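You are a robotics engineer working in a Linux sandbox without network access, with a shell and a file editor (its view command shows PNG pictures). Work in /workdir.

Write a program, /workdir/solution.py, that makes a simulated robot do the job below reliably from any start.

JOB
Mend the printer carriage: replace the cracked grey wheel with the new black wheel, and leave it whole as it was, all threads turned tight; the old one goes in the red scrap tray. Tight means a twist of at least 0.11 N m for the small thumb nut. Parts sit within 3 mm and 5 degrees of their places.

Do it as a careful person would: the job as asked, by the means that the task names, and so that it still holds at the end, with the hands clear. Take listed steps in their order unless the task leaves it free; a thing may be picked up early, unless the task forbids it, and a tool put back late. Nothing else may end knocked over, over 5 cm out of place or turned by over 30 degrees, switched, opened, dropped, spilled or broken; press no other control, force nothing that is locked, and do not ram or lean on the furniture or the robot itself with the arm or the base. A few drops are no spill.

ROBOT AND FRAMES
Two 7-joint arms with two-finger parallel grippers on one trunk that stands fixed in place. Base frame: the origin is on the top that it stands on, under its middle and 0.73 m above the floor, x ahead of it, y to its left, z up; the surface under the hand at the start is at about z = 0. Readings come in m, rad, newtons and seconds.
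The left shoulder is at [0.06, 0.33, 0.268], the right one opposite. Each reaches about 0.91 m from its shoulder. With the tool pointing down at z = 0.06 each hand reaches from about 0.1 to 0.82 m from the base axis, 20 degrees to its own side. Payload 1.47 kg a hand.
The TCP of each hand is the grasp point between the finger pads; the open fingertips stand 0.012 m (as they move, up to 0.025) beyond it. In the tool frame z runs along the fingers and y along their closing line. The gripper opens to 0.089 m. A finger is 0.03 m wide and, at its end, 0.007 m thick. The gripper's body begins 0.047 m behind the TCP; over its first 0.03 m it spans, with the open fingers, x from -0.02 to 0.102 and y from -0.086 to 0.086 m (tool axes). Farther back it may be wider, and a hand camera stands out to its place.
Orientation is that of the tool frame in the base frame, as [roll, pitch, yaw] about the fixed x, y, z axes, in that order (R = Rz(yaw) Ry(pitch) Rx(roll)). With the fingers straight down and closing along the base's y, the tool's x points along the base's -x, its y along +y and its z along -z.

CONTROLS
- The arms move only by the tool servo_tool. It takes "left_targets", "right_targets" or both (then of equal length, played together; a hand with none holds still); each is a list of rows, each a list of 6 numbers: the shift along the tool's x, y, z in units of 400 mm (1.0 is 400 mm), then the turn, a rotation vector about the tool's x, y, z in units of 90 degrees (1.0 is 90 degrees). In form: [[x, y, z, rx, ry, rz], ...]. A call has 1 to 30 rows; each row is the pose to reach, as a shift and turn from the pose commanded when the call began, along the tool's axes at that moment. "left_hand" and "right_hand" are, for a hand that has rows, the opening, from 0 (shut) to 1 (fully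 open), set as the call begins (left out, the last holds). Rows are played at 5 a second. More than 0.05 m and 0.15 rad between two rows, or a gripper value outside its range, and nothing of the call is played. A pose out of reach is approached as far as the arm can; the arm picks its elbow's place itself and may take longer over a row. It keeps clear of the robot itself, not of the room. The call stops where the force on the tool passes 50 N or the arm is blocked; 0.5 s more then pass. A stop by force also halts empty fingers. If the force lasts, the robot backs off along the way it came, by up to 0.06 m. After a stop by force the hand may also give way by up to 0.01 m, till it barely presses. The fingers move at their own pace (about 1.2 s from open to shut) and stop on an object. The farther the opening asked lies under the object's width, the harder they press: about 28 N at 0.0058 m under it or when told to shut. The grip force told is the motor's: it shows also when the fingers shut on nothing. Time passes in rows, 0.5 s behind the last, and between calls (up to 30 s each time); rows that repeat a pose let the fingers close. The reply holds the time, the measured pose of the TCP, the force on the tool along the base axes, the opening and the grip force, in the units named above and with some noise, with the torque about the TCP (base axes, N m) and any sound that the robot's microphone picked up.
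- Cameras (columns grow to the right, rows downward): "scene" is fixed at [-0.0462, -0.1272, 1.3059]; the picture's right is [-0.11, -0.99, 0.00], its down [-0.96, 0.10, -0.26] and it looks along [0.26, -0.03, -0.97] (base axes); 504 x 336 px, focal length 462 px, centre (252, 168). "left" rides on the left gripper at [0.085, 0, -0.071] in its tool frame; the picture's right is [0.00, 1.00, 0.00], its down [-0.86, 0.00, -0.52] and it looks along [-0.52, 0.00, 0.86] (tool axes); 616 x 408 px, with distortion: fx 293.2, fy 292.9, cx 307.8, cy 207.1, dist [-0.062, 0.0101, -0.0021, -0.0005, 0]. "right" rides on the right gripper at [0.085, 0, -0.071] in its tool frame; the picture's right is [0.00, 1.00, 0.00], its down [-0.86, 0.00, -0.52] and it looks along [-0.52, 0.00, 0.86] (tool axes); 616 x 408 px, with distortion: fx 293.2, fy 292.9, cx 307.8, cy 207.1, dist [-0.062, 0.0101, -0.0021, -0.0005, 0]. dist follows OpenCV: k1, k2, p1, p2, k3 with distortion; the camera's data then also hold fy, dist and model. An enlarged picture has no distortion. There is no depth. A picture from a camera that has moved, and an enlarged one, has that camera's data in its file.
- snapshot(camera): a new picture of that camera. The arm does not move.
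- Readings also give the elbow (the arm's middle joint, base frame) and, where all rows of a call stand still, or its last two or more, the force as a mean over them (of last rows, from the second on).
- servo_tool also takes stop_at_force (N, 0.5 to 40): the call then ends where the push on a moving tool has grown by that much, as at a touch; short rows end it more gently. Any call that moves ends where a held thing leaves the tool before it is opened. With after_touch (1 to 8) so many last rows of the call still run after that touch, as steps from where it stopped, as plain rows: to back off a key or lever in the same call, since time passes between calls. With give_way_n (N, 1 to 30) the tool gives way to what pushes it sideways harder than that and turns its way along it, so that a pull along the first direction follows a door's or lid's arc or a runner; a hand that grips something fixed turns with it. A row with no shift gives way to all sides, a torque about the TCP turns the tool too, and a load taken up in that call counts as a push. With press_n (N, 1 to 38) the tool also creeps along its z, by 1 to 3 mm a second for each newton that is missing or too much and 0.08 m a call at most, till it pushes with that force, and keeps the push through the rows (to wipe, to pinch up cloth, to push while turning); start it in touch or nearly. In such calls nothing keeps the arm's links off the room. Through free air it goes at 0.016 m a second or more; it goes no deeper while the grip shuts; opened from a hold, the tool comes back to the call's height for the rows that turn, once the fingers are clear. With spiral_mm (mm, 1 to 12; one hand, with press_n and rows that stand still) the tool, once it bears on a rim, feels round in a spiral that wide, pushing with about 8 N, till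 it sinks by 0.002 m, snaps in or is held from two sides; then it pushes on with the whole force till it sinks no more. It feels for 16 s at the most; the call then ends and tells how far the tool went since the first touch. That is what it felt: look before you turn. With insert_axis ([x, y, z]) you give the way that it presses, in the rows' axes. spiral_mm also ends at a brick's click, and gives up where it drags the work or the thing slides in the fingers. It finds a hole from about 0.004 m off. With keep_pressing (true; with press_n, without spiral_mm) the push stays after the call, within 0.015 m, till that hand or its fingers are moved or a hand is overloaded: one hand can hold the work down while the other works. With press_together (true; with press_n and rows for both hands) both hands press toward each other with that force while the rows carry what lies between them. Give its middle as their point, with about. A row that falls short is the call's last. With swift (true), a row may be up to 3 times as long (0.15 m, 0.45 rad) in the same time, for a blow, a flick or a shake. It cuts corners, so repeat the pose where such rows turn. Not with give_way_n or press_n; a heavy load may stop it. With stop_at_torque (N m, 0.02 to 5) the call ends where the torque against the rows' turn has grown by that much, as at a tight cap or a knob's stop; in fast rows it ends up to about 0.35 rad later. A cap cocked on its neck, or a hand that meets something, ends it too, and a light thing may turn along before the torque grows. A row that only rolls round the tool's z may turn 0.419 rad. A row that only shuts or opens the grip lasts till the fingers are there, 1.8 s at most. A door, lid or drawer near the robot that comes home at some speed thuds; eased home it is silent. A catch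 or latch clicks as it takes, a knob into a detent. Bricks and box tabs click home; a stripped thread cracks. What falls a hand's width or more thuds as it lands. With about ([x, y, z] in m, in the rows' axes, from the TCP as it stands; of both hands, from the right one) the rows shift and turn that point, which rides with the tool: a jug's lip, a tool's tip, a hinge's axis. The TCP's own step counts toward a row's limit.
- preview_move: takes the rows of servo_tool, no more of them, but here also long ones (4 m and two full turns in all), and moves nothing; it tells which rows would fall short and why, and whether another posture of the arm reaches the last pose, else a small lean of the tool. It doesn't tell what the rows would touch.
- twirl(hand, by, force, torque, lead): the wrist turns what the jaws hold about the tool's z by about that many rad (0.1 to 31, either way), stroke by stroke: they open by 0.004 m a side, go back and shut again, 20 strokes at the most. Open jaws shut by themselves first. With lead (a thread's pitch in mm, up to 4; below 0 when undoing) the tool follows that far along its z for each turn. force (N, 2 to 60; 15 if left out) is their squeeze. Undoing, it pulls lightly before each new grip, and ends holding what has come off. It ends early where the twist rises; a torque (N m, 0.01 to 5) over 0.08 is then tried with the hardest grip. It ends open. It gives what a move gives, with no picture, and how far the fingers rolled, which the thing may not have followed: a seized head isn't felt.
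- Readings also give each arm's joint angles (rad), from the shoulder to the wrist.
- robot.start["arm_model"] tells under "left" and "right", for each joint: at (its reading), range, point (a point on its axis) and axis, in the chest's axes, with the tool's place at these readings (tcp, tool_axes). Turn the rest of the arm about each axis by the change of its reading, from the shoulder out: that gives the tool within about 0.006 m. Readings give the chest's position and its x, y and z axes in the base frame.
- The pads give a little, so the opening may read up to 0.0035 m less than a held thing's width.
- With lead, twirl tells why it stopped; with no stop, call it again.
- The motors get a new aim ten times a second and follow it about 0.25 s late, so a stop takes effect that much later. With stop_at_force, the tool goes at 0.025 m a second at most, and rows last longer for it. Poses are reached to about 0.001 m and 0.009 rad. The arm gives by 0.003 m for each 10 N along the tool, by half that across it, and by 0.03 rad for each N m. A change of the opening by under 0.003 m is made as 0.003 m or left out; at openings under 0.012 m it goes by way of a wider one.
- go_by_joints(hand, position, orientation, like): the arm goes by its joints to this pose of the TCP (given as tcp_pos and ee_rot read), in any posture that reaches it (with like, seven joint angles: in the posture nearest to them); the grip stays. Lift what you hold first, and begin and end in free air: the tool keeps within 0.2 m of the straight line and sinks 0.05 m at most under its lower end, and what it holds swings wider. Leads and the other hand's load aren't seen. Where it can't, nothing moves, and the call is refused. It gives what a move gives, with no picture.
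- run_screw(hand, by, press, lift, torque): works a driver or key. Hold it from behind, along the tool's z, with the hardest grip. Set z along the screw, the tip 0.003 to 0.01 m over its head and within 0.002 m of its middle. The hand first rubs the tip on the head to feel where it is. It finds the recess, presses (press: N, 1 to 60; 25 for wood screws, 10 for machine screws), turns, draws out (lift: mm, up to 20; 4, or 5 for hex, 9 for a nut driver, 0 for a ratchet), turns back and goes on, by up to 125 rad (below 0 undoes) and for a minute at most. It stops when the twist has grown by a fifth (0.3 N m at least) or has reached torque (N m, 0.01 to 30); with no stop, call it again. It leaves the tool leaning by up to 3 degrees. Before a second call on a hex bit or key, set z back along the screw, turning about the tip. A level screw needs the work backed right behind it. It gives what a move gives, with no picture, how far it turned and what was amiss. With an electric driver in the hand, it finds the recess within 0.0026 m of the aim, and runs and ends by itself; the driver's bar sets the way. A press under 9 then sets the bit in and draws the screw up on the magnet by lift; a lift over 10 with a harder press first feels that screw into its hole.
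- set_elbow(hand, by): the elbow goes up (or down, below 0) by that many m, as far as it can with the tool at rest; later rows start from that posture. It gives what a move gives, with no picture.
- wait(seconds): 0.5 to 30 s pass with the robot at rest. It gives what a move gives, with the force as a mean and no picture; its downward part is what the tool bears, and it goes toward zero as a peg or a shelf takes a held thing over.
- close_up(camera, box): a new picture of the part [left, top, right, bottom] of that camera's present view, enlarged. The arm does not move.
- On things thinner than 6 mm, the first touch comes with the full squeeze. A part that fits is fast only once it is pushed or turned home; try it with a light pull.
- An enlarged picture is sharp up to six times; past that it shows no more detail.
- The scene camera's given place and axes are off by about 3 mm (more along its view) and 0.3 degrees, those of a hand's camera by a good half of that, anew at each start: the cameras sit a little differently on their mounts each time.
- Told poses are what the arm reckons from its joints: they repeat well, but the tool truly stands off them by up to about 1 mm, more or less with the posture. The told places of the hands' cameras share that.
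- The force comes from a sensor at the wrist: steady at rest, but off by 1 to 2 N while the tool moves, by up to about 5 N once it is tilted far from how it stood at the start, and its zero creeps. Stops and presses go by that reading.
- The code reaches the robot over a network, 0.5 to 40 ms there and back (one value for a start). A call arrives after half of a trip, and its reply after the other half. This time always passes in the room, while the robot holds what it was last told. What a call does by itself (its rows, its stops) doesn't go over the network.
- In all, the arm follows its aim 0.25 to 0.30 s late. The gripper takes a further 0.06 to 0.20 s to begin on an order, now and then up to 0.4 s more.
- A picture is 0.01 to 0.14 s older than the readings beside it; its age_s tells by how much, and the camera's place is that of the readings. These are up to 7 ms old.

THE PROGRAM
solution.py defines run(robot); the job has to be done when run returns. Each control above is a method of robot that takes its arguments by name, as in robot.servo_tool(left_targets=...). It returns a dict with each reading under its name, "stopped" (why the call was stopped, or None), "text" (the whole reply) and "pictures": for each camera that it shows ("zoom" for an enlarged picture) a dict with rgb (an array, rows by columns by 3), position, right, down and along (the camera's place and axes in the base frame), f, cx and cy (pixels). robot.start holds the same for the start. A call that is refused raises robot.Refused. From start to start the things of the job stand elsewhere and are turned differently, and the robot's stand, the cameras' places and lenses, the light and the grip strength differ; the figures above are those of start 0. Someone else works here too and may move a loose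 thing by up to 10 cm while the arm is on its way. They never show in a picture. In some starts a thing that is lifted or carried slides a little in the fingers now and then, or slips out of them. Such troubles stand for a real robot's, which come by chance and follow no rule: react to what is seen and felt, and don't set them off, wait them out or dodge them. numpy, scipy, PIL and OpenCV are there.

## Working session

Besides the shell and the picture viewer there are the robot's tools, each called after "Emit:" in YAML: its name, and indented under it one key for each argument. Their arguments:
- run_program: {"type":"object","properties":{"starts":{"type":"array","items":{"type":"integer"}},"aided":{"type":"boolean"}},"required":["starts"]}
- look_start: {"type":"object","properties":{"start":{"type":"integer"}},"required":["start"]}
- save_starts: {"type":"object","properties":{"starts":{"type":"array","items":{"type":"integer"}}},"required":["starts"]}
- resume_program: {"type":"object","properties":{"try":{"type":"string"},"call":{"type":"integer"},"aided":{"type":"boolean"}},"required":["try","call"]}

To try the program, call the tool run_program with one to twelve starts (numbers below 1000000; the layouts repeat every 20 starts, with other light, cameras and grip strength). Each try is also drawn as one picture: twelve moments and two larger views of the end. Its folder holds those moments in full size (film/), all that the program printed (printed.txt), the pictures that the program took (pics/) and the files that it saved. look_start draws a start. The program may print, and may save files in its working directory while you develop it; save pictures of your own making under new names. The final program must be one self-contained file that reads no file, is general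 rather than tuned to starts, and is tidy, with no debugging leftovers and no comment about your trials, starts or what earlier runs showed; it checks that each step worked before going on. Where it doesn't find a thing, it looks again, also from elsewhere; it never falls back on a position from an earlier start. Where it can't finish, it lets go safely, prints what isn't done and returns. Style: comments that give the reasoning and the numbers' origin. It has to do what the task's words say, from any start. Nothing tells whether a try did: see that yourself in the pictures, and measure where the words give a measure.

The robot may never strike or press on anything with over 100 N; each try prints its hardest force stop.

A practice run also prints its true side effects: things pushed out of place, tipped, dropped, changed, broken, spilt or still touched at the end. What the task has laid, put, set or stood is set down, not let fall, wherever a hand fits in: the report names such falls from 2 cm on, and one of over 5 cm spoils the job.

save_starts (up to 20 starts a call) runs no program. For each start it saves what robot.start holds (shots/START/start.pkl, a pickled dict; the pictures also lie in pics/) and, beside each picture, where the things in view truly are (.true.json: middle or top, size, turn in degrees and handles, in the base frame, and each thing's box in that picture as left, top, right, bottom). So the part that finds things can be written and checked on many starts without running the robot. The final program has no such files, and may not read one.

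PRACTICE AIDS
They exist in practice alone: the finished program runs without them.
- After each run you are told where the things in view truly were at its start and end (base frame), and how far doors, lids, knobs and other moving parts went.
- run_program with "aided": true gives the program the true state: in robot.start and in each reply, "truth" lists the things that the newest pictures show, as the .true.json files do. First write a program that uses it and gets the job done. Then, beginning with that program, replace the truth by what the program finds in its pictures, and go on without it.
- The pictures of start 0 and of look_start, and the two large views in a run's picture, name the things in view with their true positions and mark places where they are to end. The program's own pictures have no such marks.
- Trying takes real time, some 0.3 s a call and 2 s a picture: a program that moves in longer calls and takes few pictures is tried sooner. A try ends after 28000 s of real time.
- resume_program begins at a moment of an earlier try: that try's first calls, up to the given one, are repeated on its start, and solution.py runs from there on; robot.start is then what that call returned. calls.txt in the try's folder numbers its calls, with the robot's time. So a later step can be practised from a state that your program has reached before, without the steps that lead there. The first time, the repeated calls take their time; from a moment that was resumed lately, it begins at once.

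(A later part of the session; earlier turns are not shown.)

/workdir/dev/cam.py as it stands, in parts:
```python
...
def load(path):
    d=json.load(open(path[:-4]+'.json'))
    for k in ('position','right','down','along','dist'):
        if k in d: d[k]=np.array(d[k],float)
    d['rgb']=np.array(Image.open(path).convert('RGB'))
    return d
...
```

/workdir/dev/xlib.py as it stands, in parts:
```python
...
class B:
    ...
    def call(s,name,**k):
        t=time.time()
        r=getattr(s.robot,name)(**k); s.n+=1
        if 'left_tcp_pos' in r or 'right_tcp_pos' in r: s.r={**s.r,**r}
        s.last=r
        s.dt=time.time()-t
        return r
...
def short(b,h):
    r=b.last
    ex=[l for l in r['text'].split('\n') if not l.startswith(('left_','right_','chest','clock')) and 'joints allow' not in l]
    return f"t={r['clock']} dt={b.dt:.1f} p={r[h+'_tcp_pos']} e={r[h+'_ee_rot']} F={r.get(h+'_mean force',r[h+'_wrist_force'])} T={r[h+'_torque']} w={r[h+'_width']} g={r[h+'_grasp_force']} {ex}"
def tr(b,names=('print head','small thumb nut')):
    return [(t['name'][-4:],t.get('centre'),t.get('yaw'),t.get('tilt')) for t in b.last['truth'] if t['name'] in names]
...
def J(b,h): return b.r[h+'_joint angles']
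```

View /workdir/pics/m.png

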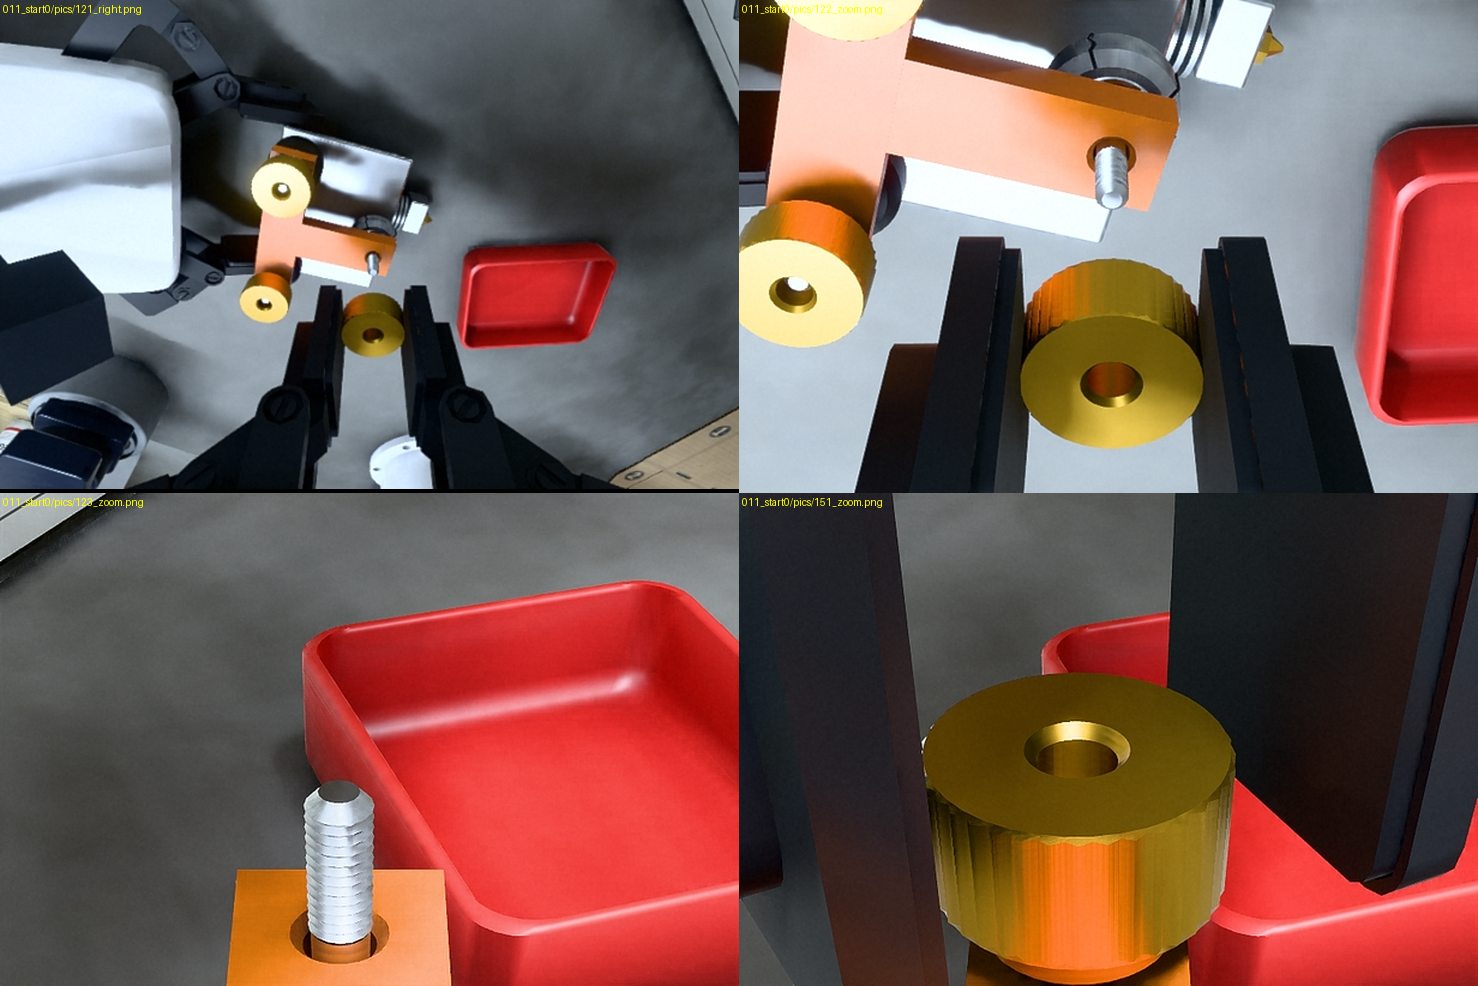

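```bash
cd /workdir; cat > dev/kin0.py <<'EOF'
import numpy as np, pickle
from scipy.spatial.transform import Rotation as Rot
class Arm:
    def __init__(s,start,h):
        m=start['arm_model'][h]; c=np.array(start['chest position'])
        s.at=np.array(m['at']); s.lim=np.array(m['range']); s.pt=np.array(m['point'])+c; s.ax=np.array(m['axis']); s.ax/=np.linalg.norm(s.ax,axis=1)[:,None]
        s.tcp=np.array(m['tcp'])+c; s.R=np.array(m['tool_axes']).T
    def fk(s,q):
        Rs=Rot.from_rotvec(s.ax*(np.array(q)-s.at)[:,None]).as_matrix()
        R=np.eye(3); t=np.zeros(3); P=[];A=[]
        for i in range(7):
            P.append(R@s.pt[i]+t); A.append(R@s.ax[i])
            t=t+R@(s.pt[i]-Rs[i]@s.pt[i]); R=R@Rs[i]
        return R@s.tcp+t,R@s.R,np.array(P),np.array(A)
EOF
python3 - <<'EOF'
import sys; sys.path.insert(0,'dev')
from kin0 import *
np.set_printoptions(precision=3,suppress=True)
s=pickle.load(open('shots/0/start.pkl','rb'))
L=Arm(s,'left')
for q in ([0.78, 0.911, 0.014, 2.676, -0.417, -1.538, -0.202],[0.744, 0.859, -0.037, 2.824, -0.494, -1.62, -0.248],[0.394, -0.028, 0.412, 2.693, 2.129, 0.838, -2.693],[1.131, -0.152, -0.166, 2.642, 2.08, 0.461, 0.679]):
    p,R,P,A=L.fk(q); print(p,R[:,2],R[:,0]); print(P[[2,3,4,6]], A[4])
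EOF
cat > dev/e11.py <<'EOF'
def run(robot):
    b=B(robot); W='right'; H='left'
    for t in (0.2,0.3,0.5):
        b.call('twirl',hand=W,by=0.6,lead=0.8,force=60,torque=t); print(t,short(b,W),J(b,W),tr(b)[1:2])
EOF
cat dev/xlib.py dev/e11.py > solution.py
```

```text
[ 0.283 -0.042  0.028] [ 0.281 -0.864 -0.419] [ 0.132 -0.397  0.908]
[[0.225 0.167 0.447]
 [0.247 0.144 0.406]
 [0.19  0.196 0.064]
 [0.241 0.088 0.09 ]] [ 0.311 -0.299  0.902]
[0.27  0.001 0.048] [ 0.281 -0.861 -0.424] [ 0.129 -0.404  0.906]
[[0.223 0.18  0.459]
 [0.25  0.158 0.42 ]
 [0.173 0.237 0.086]
 [0.228 0.13  0.112]] [ 0.371 -0.358  0.857]
[ 0.281 -0.06   0.127] [ 0.003 -0.906 -0.422] [ 0.001 -0.422  0.906]
[[0.053 0.333 0.561]
 [0.089 0.295 0.562]
 [0.247 0.135 0.293]
 [0.28  0.076 0.19 ]] [-0.323  0.323  0.89 ]
[ 0.282 -0.061  0.15 ] [ 0.074 -0.817 -0.572] [-0.051  0.57  -0.82 ]
[[0.041 0.37  0.557]
 [0.071 0.328 0.565]
 [0.219 0.103 0.339]
 [0.271 0.062 0.236]] [-0.327  0.509  0.796]
```

Emit:
resume_program:
  try: "008_start0"
  call: 21
  aided: true

```text
start 0: the program ran to its end; ended at 61 s after 3 calls; force stops 0; side effects: cm post0 tipped; cm post1 tipped; pc head is still touched; picture: runs/012_start0/film.png
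truly, at the start (base frame, m): print head middle [0.306, -0.086, 0.044], turned -32.0 degrees; black wheel middle [0.097, 0.053, 0.005], turned -124.0 degrees; black wheel middle [0.3, -0.044, 0.059], turned -32.0 degrees; black wheel middle [0.347, -0.073, 0.059], turned -32.0 degrees; back plate middle [0.312, -0.077, 0.07], turned -32.0 degrees; small thumb nut middle [0.3, -0.095, 0.084], turned -32.0 degrees; small thumb nut middle [0.3, -0.044, 0.084], turned -32.0 degrees; small thumb nut middle [0.347, -0.073, 0.084], turned -32.0 degrees; cracked grey wheel middle [0.3, -0.095, 0.059], turned -32.0 degrees; red scrap tray top [0.302, -0.234, 0.004], turned 37.0 degrees; leaflet middle [0.562, -0.246, 0.133], turned -100.0 degrees; brown flat box left lid wing middle [0.506, -0.598, 0.002], turned to 0.0 degrees (shut 90.0, open 0.0); brown flat box left back ear middle [0.395, -0.588, 0.002], turned to 0.0 degrees (shut 90.0, open 0.0); resin pawn middle [0.37, 0.27, 0.022], turned 180.0 degrees; resin bishop middle [0.445, 0.27, 0.028], turned 180.0 degrees; corner post middle [0.305, 0.295, 0.035], turned -90.0 degrees
truly, at the end (base frame, m): print head middle [0.298, -0.085, 0.044], turned 18.0 degrees; black wheel middle [0.097, 0.053, 0.005], turned -124.0 degrees; spacer middle [0.261, -0.063, 0.05], turned 18.0 degrees; black wheel middle [0.261, -0.063, 0.059], turned 18.0 degrees; black wheel middle [0.315, -0.046, 0.059], turned 18.0 degrees; back plate middle [0.295, -0.075, 0.07], turned 18.0 degrees; small thumb nut middle [0.301, -0.095, 0.084], turned 18.0 degrees; small thumb nut middle [0.261, -0.063, 0.084], turned 18.0 degrees; small thumb nut middle [0.314, -0.046, 0.084], turned 18.0 degrees; cracked grey wheel middle [0.301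, -0.095, 0.059], turned 18.0 degrees; red scrap tray middle [0.302, -0.234, 0.012], turned 37.0 degrees; leaflet middle [0.562, -0.246, 0.133], turned -100.0 degrees; resin pawn middle [0.37, 0.27, 0.022], turned 180.0 degrees; resin bishop middle [0.445, 0.27, 0.028], turned 180.0 degrees; corner post middle [0.242, 0.316, 0.01], turned -180.0 degrees; resin rook middle [0.425, 0.345, 0.025], turned 180.0 degrees
truly, parts that move: brown flat box left lid wing turns from 90 (shut) to 0 (open) degrees: 0 at the start, 0 to 0 on the way, 0 at the end; brown flat box left back ear turns from 90 (shut) to 0 (open) degrees: 0 at the start, 0 to 0 on the way, 0 at the end
0.2 t=38.5 dt=72.3 p=[0.3003, -0.0955, 0.1039] e=[-3.14, -0.004, 0.091] F=[0.22, 0.08, 0.37] T=[-0.02, 0.0, 0.0] w=0.0323 g=0.1 ['fingers rolled: 0.017', 'strokes: 2', 'stopped: the twist at the wrist rose to the torque asked for'] [0.536, -0.248, 0.246, 2.691, 0.093, 0.689, 0.613] [(' nut', [0.301, -0.095, 0.084], 19.0, 0)]
0.3 t=54.7 dt=106.3 p=[0.3001, -0.0952, 0.1029] e=[-3.133, 0.001, -0.506] F=[0.42, 0.07, -0.57] T=[0.02, 0.06, 0.0] w=0.0327 g=0.0 ['fingers rolled: 0.593', 'strokes: 2'] [0.387, -0.26, 0.4, 2.695, 0.164, 0.686, 1.155] [(' nut', [0.301, -0.095, 0.084], 18.0, 0)]
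0.5 t=61.3 dt=35.9 p=[0.3003, -0.0954, 0.1026] e=[-3.138, 0.001, -1.103] F=[0.25, -0.16, 0.32] T=[0.0, 0.03, 0.0] w=0.0334 g=0.1 ['fingers rolled: 0.593', 'strokes: 1'] [0.298, -0.267, 0.494, 2.69, 0.199, 0.695, 1.728] [(' nut', [0.301, -0.095, 0.084], 18.0, 0)]
```

```bash
cd /workdir; ls; ls dev runs; cat dev/xlib.py; cat dev/cam.py dev/kin0.py
```

```text
dev
pics
runs
shots
solution.py
start0
dev:
cam.py
e1.py
e10.py
e11.py
e2.py
e3.py
e4.py
e5.py
e6.py
e7.py
e8.py
e9.py
kin0.py
mont.py
xlib.py

runs:
002_start0
003_start0
004_start0
005_start0
006_start10
007_start0
008_start0
009_start0
010_start0
011_start0
012_start0
import numpy as np, pickle, time
from scipy.spatial.transform import Rotation as Rot
def pose(r,h):
    return np.array(r[h+'_tcp_pos'],float), Rot.from_euler('xyz',r[h+'_ee_rot']).as_matrix()
def down(yaw,tilt=0.0):
    # yaw: direction of tool x (camera side) in base; tilt>0: tool z leans toward tool x
    R=Rot.from_euler('z',yaw).as_matrix()@np.diag([1.,-1.,-1.])
    return R@Rot.from_euler('y',tilt).as_matrix()
class B:
    def __init__(s,robot):
        s.robot=robot; s.r=robot.start; s.n=0
    def call(s,name,**k):
        t=time.time()
        r=getattr(s.robot,name)(**k); s.n+=1
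        if 'left_tcp_pos' in r or 'right_tcp_pos' in r: s.r={**s.r,**r}
        s.last=r
        s.dt=time.time()-t
        return r
    def rows(s,h,p,R,step=0.04,astep=0.14,n=None):
        p0,R0=pose(s.r,h)
        d=R0.T@(np.array(p)-p0); w=Rot.from_matrix(R0.T@R).as_rotvec()
        n=n or max(1,int(np.ceil(max(np.linalg.norm(d)/step,np.linalg.norm(w)/astep))))
        return [list(map(float,np.r_[d/0.4,w/(np.pi/2)]*(i+1)/n)) for i in range(n)]
    def move(s,h,p,R,grip=None,step=0.04,astep=0.14,**k):
        while True:
            rows=s.rows(h,p,R,step,astep)
            a={h+'_targets':rows[:30]}
            if grip is not None: a[h+'_hand']=grip
            r=s.call('servo_tool',**a,**k)
            if len(rows)<=30 or r['stopped']: return r
def truth(r,name):
    t=r['truth']
    if isinstance(t,dict): t=t['things']
    return [x for x in t if x['name']==name]
def brief(r,h):
    skip=('right' if h=='left' else 'left','chest')
    return ' | '.join(l for l in r['text'].split('\n') if not l.startswith(skip) and 'elbow' not in l)
def show(b,tag,names=('print head','small thumb nut','back plate'),cam='scene'):
    r=b.call('snapshot',camera=cam)
    print(tag,[(t['name'][-5:],t.get('centre'),t.get('yaw'),t.get('tilt')) for t in r['truth'] if t['name'] in names])
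    return r
def short(b,h):
    r=b.last
    ex=[l for l in r['text'].split('\n') if not l.startswith(('left_','right_','chest','clock')) and 'joints allow' not in l]
    return f"t={r['clock']} dt={b.dt:.1f} p={r[h+'_tcp_pos']} e={r[h+'_ee_rot']} F={r.get(h+'_mean force',r[h+'_wrist_force'])} T={r[h+'_torque']} w={r[h+'_width']} g={r[h+'_grasp_force']} {ex}"
def tr(b,names=('print head','small thumb nut')):
    return [(t['name'][-4:],t.get('centre'),t.get('yaw'),t.get('tilt')) for t in b.last['truth'] if t['name'] in names]
def roll(b,h,ang,n,dz=0,hold=0,**k):
    rows=[[0,0,dz/0.4*(i+1)/n,0,0,ang/(np.pi/2)*(i+1)/n] for i in range(n)]
    return b.call('servo_tool',**{h+'_targets':rows+[rows[-1]]*hold},**k)
def grip(b,h,w,n=1):
    return b.call('servo_tool',**{h+'_targets':[[0]*6]*n,h+'_hand':w/0.089})
def eul(R): return [float(x) for x in Rot.from_matrix(R).as_euler('xyz')]
def hold_R(d,phi,top):
    return down(d+np.pi,np.pi/2-phi) if top else down(d,-(np.pi/2-phi))
def J(b,h): return b.r[h+'_joint angles']
import json, numpy as np, cv2
from PIL import Image
def load(path):
    d=json.load(open(path[:-4]+'.json'))
    for k in ('position','right','down','along','dist'):
        if k in d: d[k]=np.array(d[k],float)
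    d['rgb']=np.array(Image.open(path).convert('RGB'))
    return d
def KD(p):
    return np.array([[p['f'],0,p['cx']],[0,p.get('fy',p['f']),p['cy']],[0,0,1.]]), np.array(p.get('dist',np.zeros(5)),float)
def proj(p,X):
    X=np.atleast_2d(X).astype(float); R=np.array([p['right'],p['down'],p['along']])
    K,D=KD(p)
    return cv2.projectPoints((X-p['position'])@R.T,np.zeros(3),np.zeros(3),K,D)[0][:,0]
def ray(p,uv):
    K,D=KD(p); n=cv2.undistortPoints(np.array(uv,float).reshape(-1,1,2),K,D)[:,0]
    return np.c_[n,np.ones(len(n))]@np.array([p['right'],p['down'],p['along']])
def hit(p,uv,z):
    d=ray(p,uv); return p['position']+d*((z-p['position'][2])/d[:,2])[:,None]
import numpy as np, pickle
from scipy.spatial.transform import Rotation as Rot
class Arm:
    def __init__(s,start,h):
        m=start['arm_model'][h]; c=np.array(start['chest position'])
        s.at=np.array(m['at']); s.lim=np.array(m['range']); s.pt=np.array(m['point'])+c; s.ax=np.array(m['axis']); s.ax/=np.linalg.norm(s.ax,axis=1)[:,None]
        s.tcp=np.array(m['tcp'])+c; s.R=np.array(m['tool_axes']).T
    def fk(s,q):
        Rs=Rot.from_rotvec(s.ax*(np.array(q)-s.at)[:,None]).as_matrix()
        R=np.eye(3); t=np.zeros(3); P=[];A=[]
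        for i in range(7):
            P.append(R@s.pt[i]+t); A.append(R@s.ax[i])
            t=t+R@(s.pt[i]-Rs[i]@s.pt[i]); R=R@Rs[i]
        return R@s.tcp+t,R@s.R,np.array(P),np.array(A)
```

```bash
cd /workdir; cat dev/e11.py; cat dev/e10.py; cat dev/e8.py; cat shots/0/pics/000_scene.true.json | head -150
```

```text
def run(robot):
    b=B(robot); W='right'; H='left'
    for t in (0.2,0.3,0.5):
        b.call('twirl',hand=W,by=0.6,lead=0.8,force=60,torque=t); print(t,short(b,W),J(b,W),tr(b)[1:2])
def stroke(b,h,ang,n,dz,w,pre,**k):
    rows=[[0]*6]*pre+[[0,0,dz/0.4*(i+1)/n,0,0,ang/(np.pi/2)*(i+1)/n] for i in range(n)]
    return b.call('servo_tool',**{h+'_targets':rows,h+'_hand':w/0.089},**k)
def run(robot):
    b=B(robot); W='right'; H='left'
    roll(b,W,0,1,dz=-0.025); print(short(b,W),tr(b)[1:2])
    b.call('snapshot',camera=W)
    b.call('close_up',camera=W,box=[230,170,390,310])
    b.call('close_up',camera=H,box=[230,0,390,110])
    roll(b,W,-2.8,7); print(short(b,W),J(b,W))
    roll(b,W,0,3,dz=0.015); print(short(b,W),J(b,W))
    roll(b,W,0,8,dz=0.016,stop_at_force=2); print('down',short(b,W),tr(b)[1:2])
    for k in range(9):
        n=(14,10,8,7,14,14,14,14,14)[k]
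        try: stroke(b,W,5.6,n,0.0007,0.02,3 if k else 0,swift=0<k<4,**({'stop_at_torque':0.06} if k>=4 else {}))
        except robot.Refused as e:
            print(e); stroke(b,W,5.6,14,0.0007,0.02,3); n=14
        print('in',n,short(b,W),J(b,W)[6],tr(b)[1:2])
        if b.last['stopped']: break
        stroke(b,W,-5.6,n,0,0.028,2,swift=n<14); print('back',short(b,W),J(b,W)[6],tr(b)[1:2])
    b.call('twirl',hand=W,by=2.0,lead=0.8,force=15,torque=0.16); print(short(b,W),J(b,W),tr(b)[1:2])
    b.call('close_up',camera=H,box=[230,0,390,110])
def run(robot):
    b=B(robot); W='right'; H='left'
    grip(b,W,0.03)
    roll(b,W,1.8,5); print(short(b,W),J(b,W))
    b.call('twirl',hand=W,by=-1.0,lead=-1.0,force=60,torque=0.5); print(short(b,W),J(b,W),tr(b)[:2])
    b.call('close_up',camera=W,box=[230,200,390,310])
    grip(b,W,0.0); print(short(b,W),tr(b)[:2])
    for i in range(3):
        roll(b,W,-0.4,1); print(short(b,W),tr(b)[:2])
    b.call('close_up',camera=H,box=[230,0,390,110])
{"time_s": 0.0, "things": [{"name": "print head", "centre": [0.306, -0.086, 0.044], "size": [0.08, 0.085, 0.088], "yaw": -32.0, "tilt": 0, "foot_top_z": [0.0, 0.088], "box": [202, 149, 237, 183]}, {"name": "black wheel", "centre": [0.097, 0.053, 0.005], "size": [0.024, 0.024, 0.01], "yaw": -124.0, "tilt": 0, "foot_top_z": [0.0, 0.01], "box": [174, 244, 183, 253]}, {"name": "black wheel", "centre": [0.3, -0.044, 0.059], "size": [0.024, 0.024, 0.01], "yaw": -32.0, "tilt": 0, "foot_top_z": [0.054, 0.064]}, {"name": "black wheel", "centre": [0.347, -0.073, 0.059], "size": [0.024, 0.024, 0.01], "yaw": -32.0, "tilt": 0, "foot_top_z": [0.054, 0.064]}, {"name": "back plate", "centre": [0.312, -0.077, 0.07], "size": [0.074, 0.06, 0.012], "yaw": -32.0, "tilt": 0, "foot_top_z": [0.064, 0.076], "box": [202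, 152, 229, 173]}, {"name": "small thumb nut", "centre": [0.3, -0.095, 0.084], "size": [0.022, 0.022, 0.014], "yaw": -32.0, "tilt": 0, "foot_top_z": [0.077, 0.091], "box": [220, 161, 228, 169]}, {"name": "small thumb nut", "centre": [0.3, -0.044, 0.084], "size": [0.022, 0.022, 0.014], "yaw": -32.0, "tilt": 0, "foot_top_z": [0.077, 0.091], "box": [201, 163, 210, 171]}, {"name": "small thumb nut", "centre": [0.347, -0.073, 0.084], "size": [0.022, 0.022, 0.014], "yaw": -32.0, "tilt": 0, "foot_top_z": [0.077, 0.091], "box": [211, 145, 219, 154]}, {"name": "cracked grey wheel", "centre": [0.3, -0.095, 0.059], "size": [0.024, 0.024, 0.01], "yaw": -32.0, "tilt": 0, "foot_top_z": [0.054, 0.064]}, {"name": "red scrap tray", "top": [0.302, -0.234, 0.004], "size": [0.074, 0.094], "yaw": 37.0}, {"name": "leaflet", "centre": [0.562, -0.246, 0.133], "size": [0.42, 0.193, 0.265], "yaw": -100.0, "tilt": 0, "foot_top_z": [0.0, 0.265], "box": [191, 16, 350, 119]}, {"name": "brown flat box left lid wing", "centre": [0.506, -0.598, 0.002], "handles": [[0.517, -0.583, 0.002]], "moves": "turns", "axis": [1.0, 0.0, 0.0], "pivot": [0.502, -0.618, 0.002], "now": 0.0, "shut_open": [90.0, 0.0]}, {"name": "brown flat box left back ear", "centre": [0.395, -0.588, 0.002], "handles": [[0.417, -0.598, 0.002]], "moves": "turns", "axis": [0.0, -1.0, 0.0], "pivot": [0.366, -0.587, 0.002], "now": 0.0, "shut_open": [90.0, 0.0]}, {"name": "resin pawn", "centre": [0.37, 0.27, 0.022], "size": [0.026, 0.026, 0.045], "yaw": 180.0, "tilt": 0, "foot_top_z": [0.0, 0.045], "box": [92, 156, 104, 166]}, {"name": "resin bishop", "centre": [0.445, 0.27, 0.028], "size": [0.031, 0.031, 0.055], "yaw": 180.0, "tilt": 0, "foot_top_z": [0.0, 0.055], "box": [91, 130, 104, 143]}, {"name": "corner post", "centre": [0.305, 0.295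, 0.035], "size": [0.02, 0.02, 0.069], "yaw": -90.0, "tilt": 0, "foot_top_z": [0.0, 0.069], "box": [79, 175, 94, 188]}]}
```

View /workdir/start0/pics/000_scene.png

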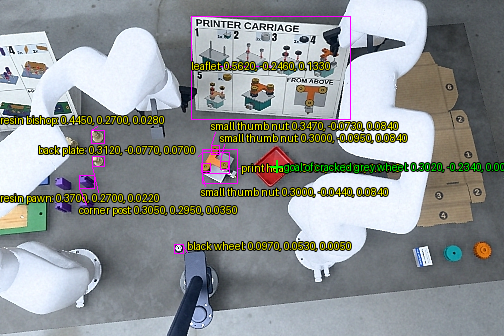

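```bash
cd /workdir; python -c "
import pickle,json,numpy as np
for i in range(20):
    s=pickle.load(open(f'shots/{i}/start.pkl','rb'))
    T=json.load(open(f'shots/{i}/pics/000_scene.true.json'))['things']
    L=[(t['centre'][:2],t['yaw']) for t in T if t['name']=='leaflet']
    print(i,np.round(s['left_tcp_pos'],2),np.round(s['right_tcp_pos'],2),np.round(s['left_joint angles'],1),np.round(s['right_joint angles'],1),L, np.round(s['chest position'],3))
s=pickle.load(open('shots/0/start.pkl','rb'))
print(s.keys()); print(s['arm_model']); print(s['text'])
"; cat runs/008_start0/calls.txt | cut -c1-220
```

```text
0 [0.39 0.03 0.31] [ 0.49 -0.44  0.32] [ 0.5 -0.1  0.2  1.9  0.   1.3 -2.4] [-1.  -0.1  0.7  1.9  0.1  1.3  2.8] [([0.562, -0.246], -100.0)] [ 0.    -0.     0.268]
1 [0.44 0.14 0.28] [ 0.35 -0.17  0.35] [ 0.7 -0.2 -0.2  2.1 -0.   1.2 -2.6] [ 1.1 -0.6 -0.4  2.2 -0.2  1.5 -2.4] [([0.56, -0.177], -91.0)] [-0.    -0.     0.268]
2 [0.38 0.1  0.34] [ 0.36 -0.16  0.33] [ 0.9 -0.3 -0.3  2.  -0.1  1.4 -2.4] [ 1.1 -0.5 -0.4  2.2 -0.2  1.4 -2.4] [([0.369, -0.258], 176.0)] [-0.    -0.     0.268]
3 [ 0.46 -0.03  0.29] [ 0.46 -0.44  0.28] [ 0.5  0.2  0.2  1.6 -0.   1.3 -2.4] [-1.3 -0.4  0.9  2.1  0.3  1.3  2.6] [([0.582, -0.208], -91.0)] [0.    0.    0.268]
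4 [ 0.46 -0.05  0.23] [ 0.34 -0.37  0.36] [ 0.7  0.3  0.1  1.7 -0.   1.2 -2.4] [-0.9 -0.8  0.5  2.2  0.3  1.6  2.6] [([0.59, -0.139], -90.0)] [-0.     0.     0.268]
5 [ 0.46 -0.    0.31] [ 0.43 -0.49  0.29] [ 0.5  0.1  0.2  1.6 -0.   1.4 -2.4] [-1.3 -0.3  0.7  2.1  0.2  1.3  2.5] [([0.546, -0.26], -99.0)] [0.    0.    0.268]
6 [ 0.46 -0.06  0.26] [ 0.35 -0.39  0.36] [ 0.6  0.3  0.2  1.6 -0.1  1.3 -2.3] [-0.9 -0.7  0.5  2.2  0.3  1.6  2.6] [([0.537, -0.102], -95.0)] [-0.    -0.     0.268]
7 [0.46 0.03 0.3 ] [ 0.38 -0.27  0.33] [ 0.4  0.1  0.2  1.8 -0.   1.3 -2.5] [ 1.3 -0.8 -0.7  2.2 -0.5  1.6 -2.4] [([0.52, -0.003], -93.0)] [-0.    -0.     0.268]
8 [ 0.46 -0.03  0.3 ] [ 0.36 -0.53  0.36] [ 0.5  0.2  0.2  1.6 -0.   1.4 -2.4] [-1.  -0.4  0.4  2.1  0.1  1.5  2.4] [([0.517, -0.2], -95.0)] [ 0.    -0.     0.268]
9 [0.39 0.05 0.29] [ 0.44 -0.4   0.26] [ 0.7 -0.2  0.   2.   0.   1.3 -2.4] [-1.  -0.4  0.7  2.2  0.3  1.2  2.7] [([0.571, 0.011], -92.0)] [-0.    -0.     0.268]
10 [ 0.46 -0.08  0.26] [ 0.32 -0.49  0.31] [ 0.8  0.3 -0.1  1.5  0.   1.3 -2.4] [-1.  -0.6  0.4  2.3  0.2  1.4  2.4] [([0.511, -0.258], -102.0)] [0.    0.    0.268]
11 [0.37 0.12 0.34] [ 0.42 -0.2   0.3 ] [ 1.1 -0.4 -0.4  2.1 -0.1  1.4 -2.4] [ 1.4 -0.5 -0.8  2.1 -0.4  1.4 -2.4] [([0.524, -0.094], -86.0)] [-0.    -0.     0.268]
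12 [0.46 0.05 0.23] [ 0.39 -0.36  0.29] [ 0.4  0.1  0.2  2.  -0.   1.1 -2.5] [-1.  -0.7  0.6  2.3  0.4  1.4  2.7] [([0.582, -0.363], -83.0)] [-0.     0.     0.268]
13 [0.46 0.   0.33] [ 0.41 -0.5   0.29] [ 0.4  0.1  0.3  1.6 -0.   1.4 -2.4] [-1.2 -0.4  0.6  2.2  0.2  1.3  2.5] [([0.51, -0.3], -77.0)] [-0.     0.     0.268]
14 [ 0.39 -0.06  0.34] [ 0.32 -0.46  0.26] [ 0.8  0.1  0.1  1.6 -0.   1.5 -2.3] [-0.9 -0.7  0.4  2.5  0.3  1.3  2.4] [([0.559, -0.252], -94.0)] [-0.     0.     0.268]
15 [0.46 0.01 0.28] [ 0.43 -0.5   0.35] [ 0.4  0.1  0.2  1.7 -0.   1.3 -2.4] [-1.2 -0.3  0.7  1.9  0.2  1.4  2.5] [([0.545, -0.161], -91.0)] [-0.     0.     0.268]
16 [0.43 0.44 0.28] [0.49 0.04 0.27] [-0.5 -0.3  0.2  2.2  0.1  1.2  2.8] [ 0.5  0.3  0.2  1.5 -0.1  1.3 -2.4] [([0.501, 0.094], -92.0), ([0.539, 0.68], -90.0)] [ 0.    -0.     0.268]
17 [ 0.46 -0.    0.28] [ 0.46 -0.48  0.27] [ 0.5  0.1  0.2  1.7 -0.   1.3 -2.4] [-1.2 -0.2  0.7  2.1  0.2  1.2  2.6] [([0.54, -0.09], -89.0)] [ 0.    -0.     0.268]
18 [ 0.39 -0.03  0.36] [ 0.41 -0.49  0.28] [ 0.8  0.   0.1  1.6 -0.   1.5 -2.3] [-1.2 -0.4  0.6  2.2  0.2  1.3  2.5] [([0.494, -0.244], -96.0)] [-0.    -0.     0.268]
19 [ 0.46 -0.03  0.36] [ 0.34 -0.49  0.26] [ 0.6  0.2  0.2  1.4 -0.   1.5 -2.4] [-1.  -0.6  0.4  2.4  0.2  1.3  2.4] [([0.539, -0.132], -86.0)] [ 0.    -0.     0.268]
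dict_keys(['stopped', 'text', 'clock', 'left_tcp_pos', 'left_ee_rot', 'left_wrist_force', 'left_torque', 'left_width', 'left_grasp_force', 'left_joint angles', 'left_elbow', 'right_tcp_pos', 'right_ee_rot', 'right_wrist_force', 'right_torque', 'right_width', 'right_grasp_force', 'right_joint angles', 'right_elbow', 'chest position', 'chest axes', 'pictures', 'arm_model'])
{'left': {'at': [0.54751, -0.1117, 0.17942, 1.93086, 0.02025, 1.31964, -2.42077], 'range': [[-3.05433, 3.05433], [-2.02458, 2.05949], [-3.05433, 3.05433], [-0.05236, 3.15905], [-3.05433, 3.05433], [-1.65806, 3.10669], [-3.05433, 3.05433]], 'point': [[0.06, 0.33, 0.0], [0.06, 0.33, 0.0], [0.0321, 0.347, 0.2912], [0.071, 0.3123, 0.297], [0.3337, 0.0794, 0.2873], [0.3337, 0.0794, 0.2873], [0.3909, 0.0292, 0.1904]], 'axis': [[0.0, 0.0, -1.0], [0.5206, 0.8538, 0.0], [0.0952, -0.0581, -0.9938], [0.6637, 0.7477, 0.0199], [-0.7279, 0.6395, 0.2475], [0.6601, 0.7512, 0.0003], [-0.001, 0.0005, 1.0]], 'slides': [False, False, False, False, False, False, False], 'tcp': [0.391, 0.0291, 0.0406], 'tool_axes': [[-1.0, 0.0001, -0.001], [0.0001, 1.0, -0.0005], [0.001, -0.0005, -1.0]]}, 'right': {'at': [-0.99955, -0.14731, 0.70791, 1.91044, 0.09809, 1.34408, 2.82272], 'range': [[-3.05433, 3.05433], [-2.02458, 2.05949], [-3.05433, 3.05433], [-0.05236, 3.15905], [-3.05433, 3.05433], [-1.65806, 3.10669], [-3.05433, 3.05433]], 'point': [[0.06, -0.33, 0.0], [0.06, -0.33, 0.0], [0.0367, -0.2938, 0.2899], [0.0868, -0.3085, 0.2957], [0.4225, -0.4115, 0.294], [0.4225, -0.4115, 0.294], [0.4947, -0.4354, 0.1971]], 'axis': [[0.0, 0.0, 1.0], [0.8412, 0.5407, 0.0], [-0.0794, 0.1235, 0.9892], [0.2914, 0.9518, -0.0955], [0.9253, -0.3058, -0.2244], [0.3138, 0.9495, 0.0], [0.0004, -0.0002, -1.0]], 'slides': [False, False, False, False, False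, False, False], 'tcp': [0.4948, -0.4354, 0.0473], 'tool_axes': [[-1.0, 0.0002, -0.0004], [0.0002, 1.0, -0.0002], [0.0004, -0.0002, -1.0]]}}
clock: 0.0
left_tcp_pos: [0.3911, 0.029, 0.3084]
left_ee_rot: [3.141, 0.001, 3.141]
left_wrist_force: [0.0, 0.0, 0.2]
left_torque: [0.0, 0.01, 0.0]
left_width: 0.0889
left_grasp_force: 0.3
left_joint angles: [0.548, -0.112, 0.18, 1.93, 0.021, 1.319, -2.421]
left_elbow: [0.0709, 0.3121, 0.5647]
right_tcp_pos: [0.4946, -0.4356, 0.3152]
right_ee_rot: [-3.141, 0.0, -3.141]
right_wrist_force: [-0.1, -0.1, 0.1]
right_torque: [0.02, -0.02, 0.0]
right_width: 0.0889
right_grasp_force: 0.1
right_joint angles: [-1.0, -0.147, 0.709, 1.911, 0.098, 1.344, 2.822]
right_elbow: [0.087, -0.3089, 0.5639]
chest position: [0.0001, -0.0, 0.2678]
chest axes: [[1.0, -0.0004, 0.0], [0.0004, 1.0, 0.0], [0.0, 0.0, 1.0]]
1 1.5 s servo_tool
2 3.8 s go_by_joints
3 5.5 s servo_tool
4 6.4 s servo_tool
5 8.1 s servo_tool
6 9.6 s servo_tool
7 10.8 s servo_tool
8 15.3 s go_by_joints
9 16.6 s servo_tool
10 16.6 s snapshot
11 19.1 s servo_tool
12 20.2 s servo_tool
13 20.3 s snapshot
14 20.3 s snapshot
15 21.9 s servo_tool
16 22.7 s servo_tool
17 23.4 s servo_tool
18 24.1 s servo_tool
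19 24.9 s servo_tool
20 25.6 s servo_tool
21 25.6 s snapshot
```

```bash
cd /workdir; cat dev/mont.py; python dev/mont.py /tmp/m.png 4 0.9 $(for i in 1 2 3 4 5 7 9 10 11 14 16 19; do echo shots/$i/pics/000_scene.png; done)
```

```text
import sys
from PIL import Image, ImageDraw
out=sys.argv[1]; cols=int(sys.argv[2]); sc=float(sys.argv[3]); fs=sys.argv[4:]
ims=[Image.open(f).convert('RGB') for f in fs]
w=int(max(i.width for i in ims)*sc); h=int(max(i.height for i in ims)*sc)
M=Image.new('RGB',(w*cols,h*((len(ims)+cols-1)//cols)))
for k,(i,f) in enumerate(zip(ims,fs)):
    i=i.resize((int(i.width*sc),int(i.height*sc)),Image.LANCZOS)
    ImageDraw.Draw(i).text((3,3),'/'.join(f.split('/')[-3:]),fill=(255,255,0))
    M.paste(i,((k%cols)*w,(k//cols)*h))
M.save(out)
```

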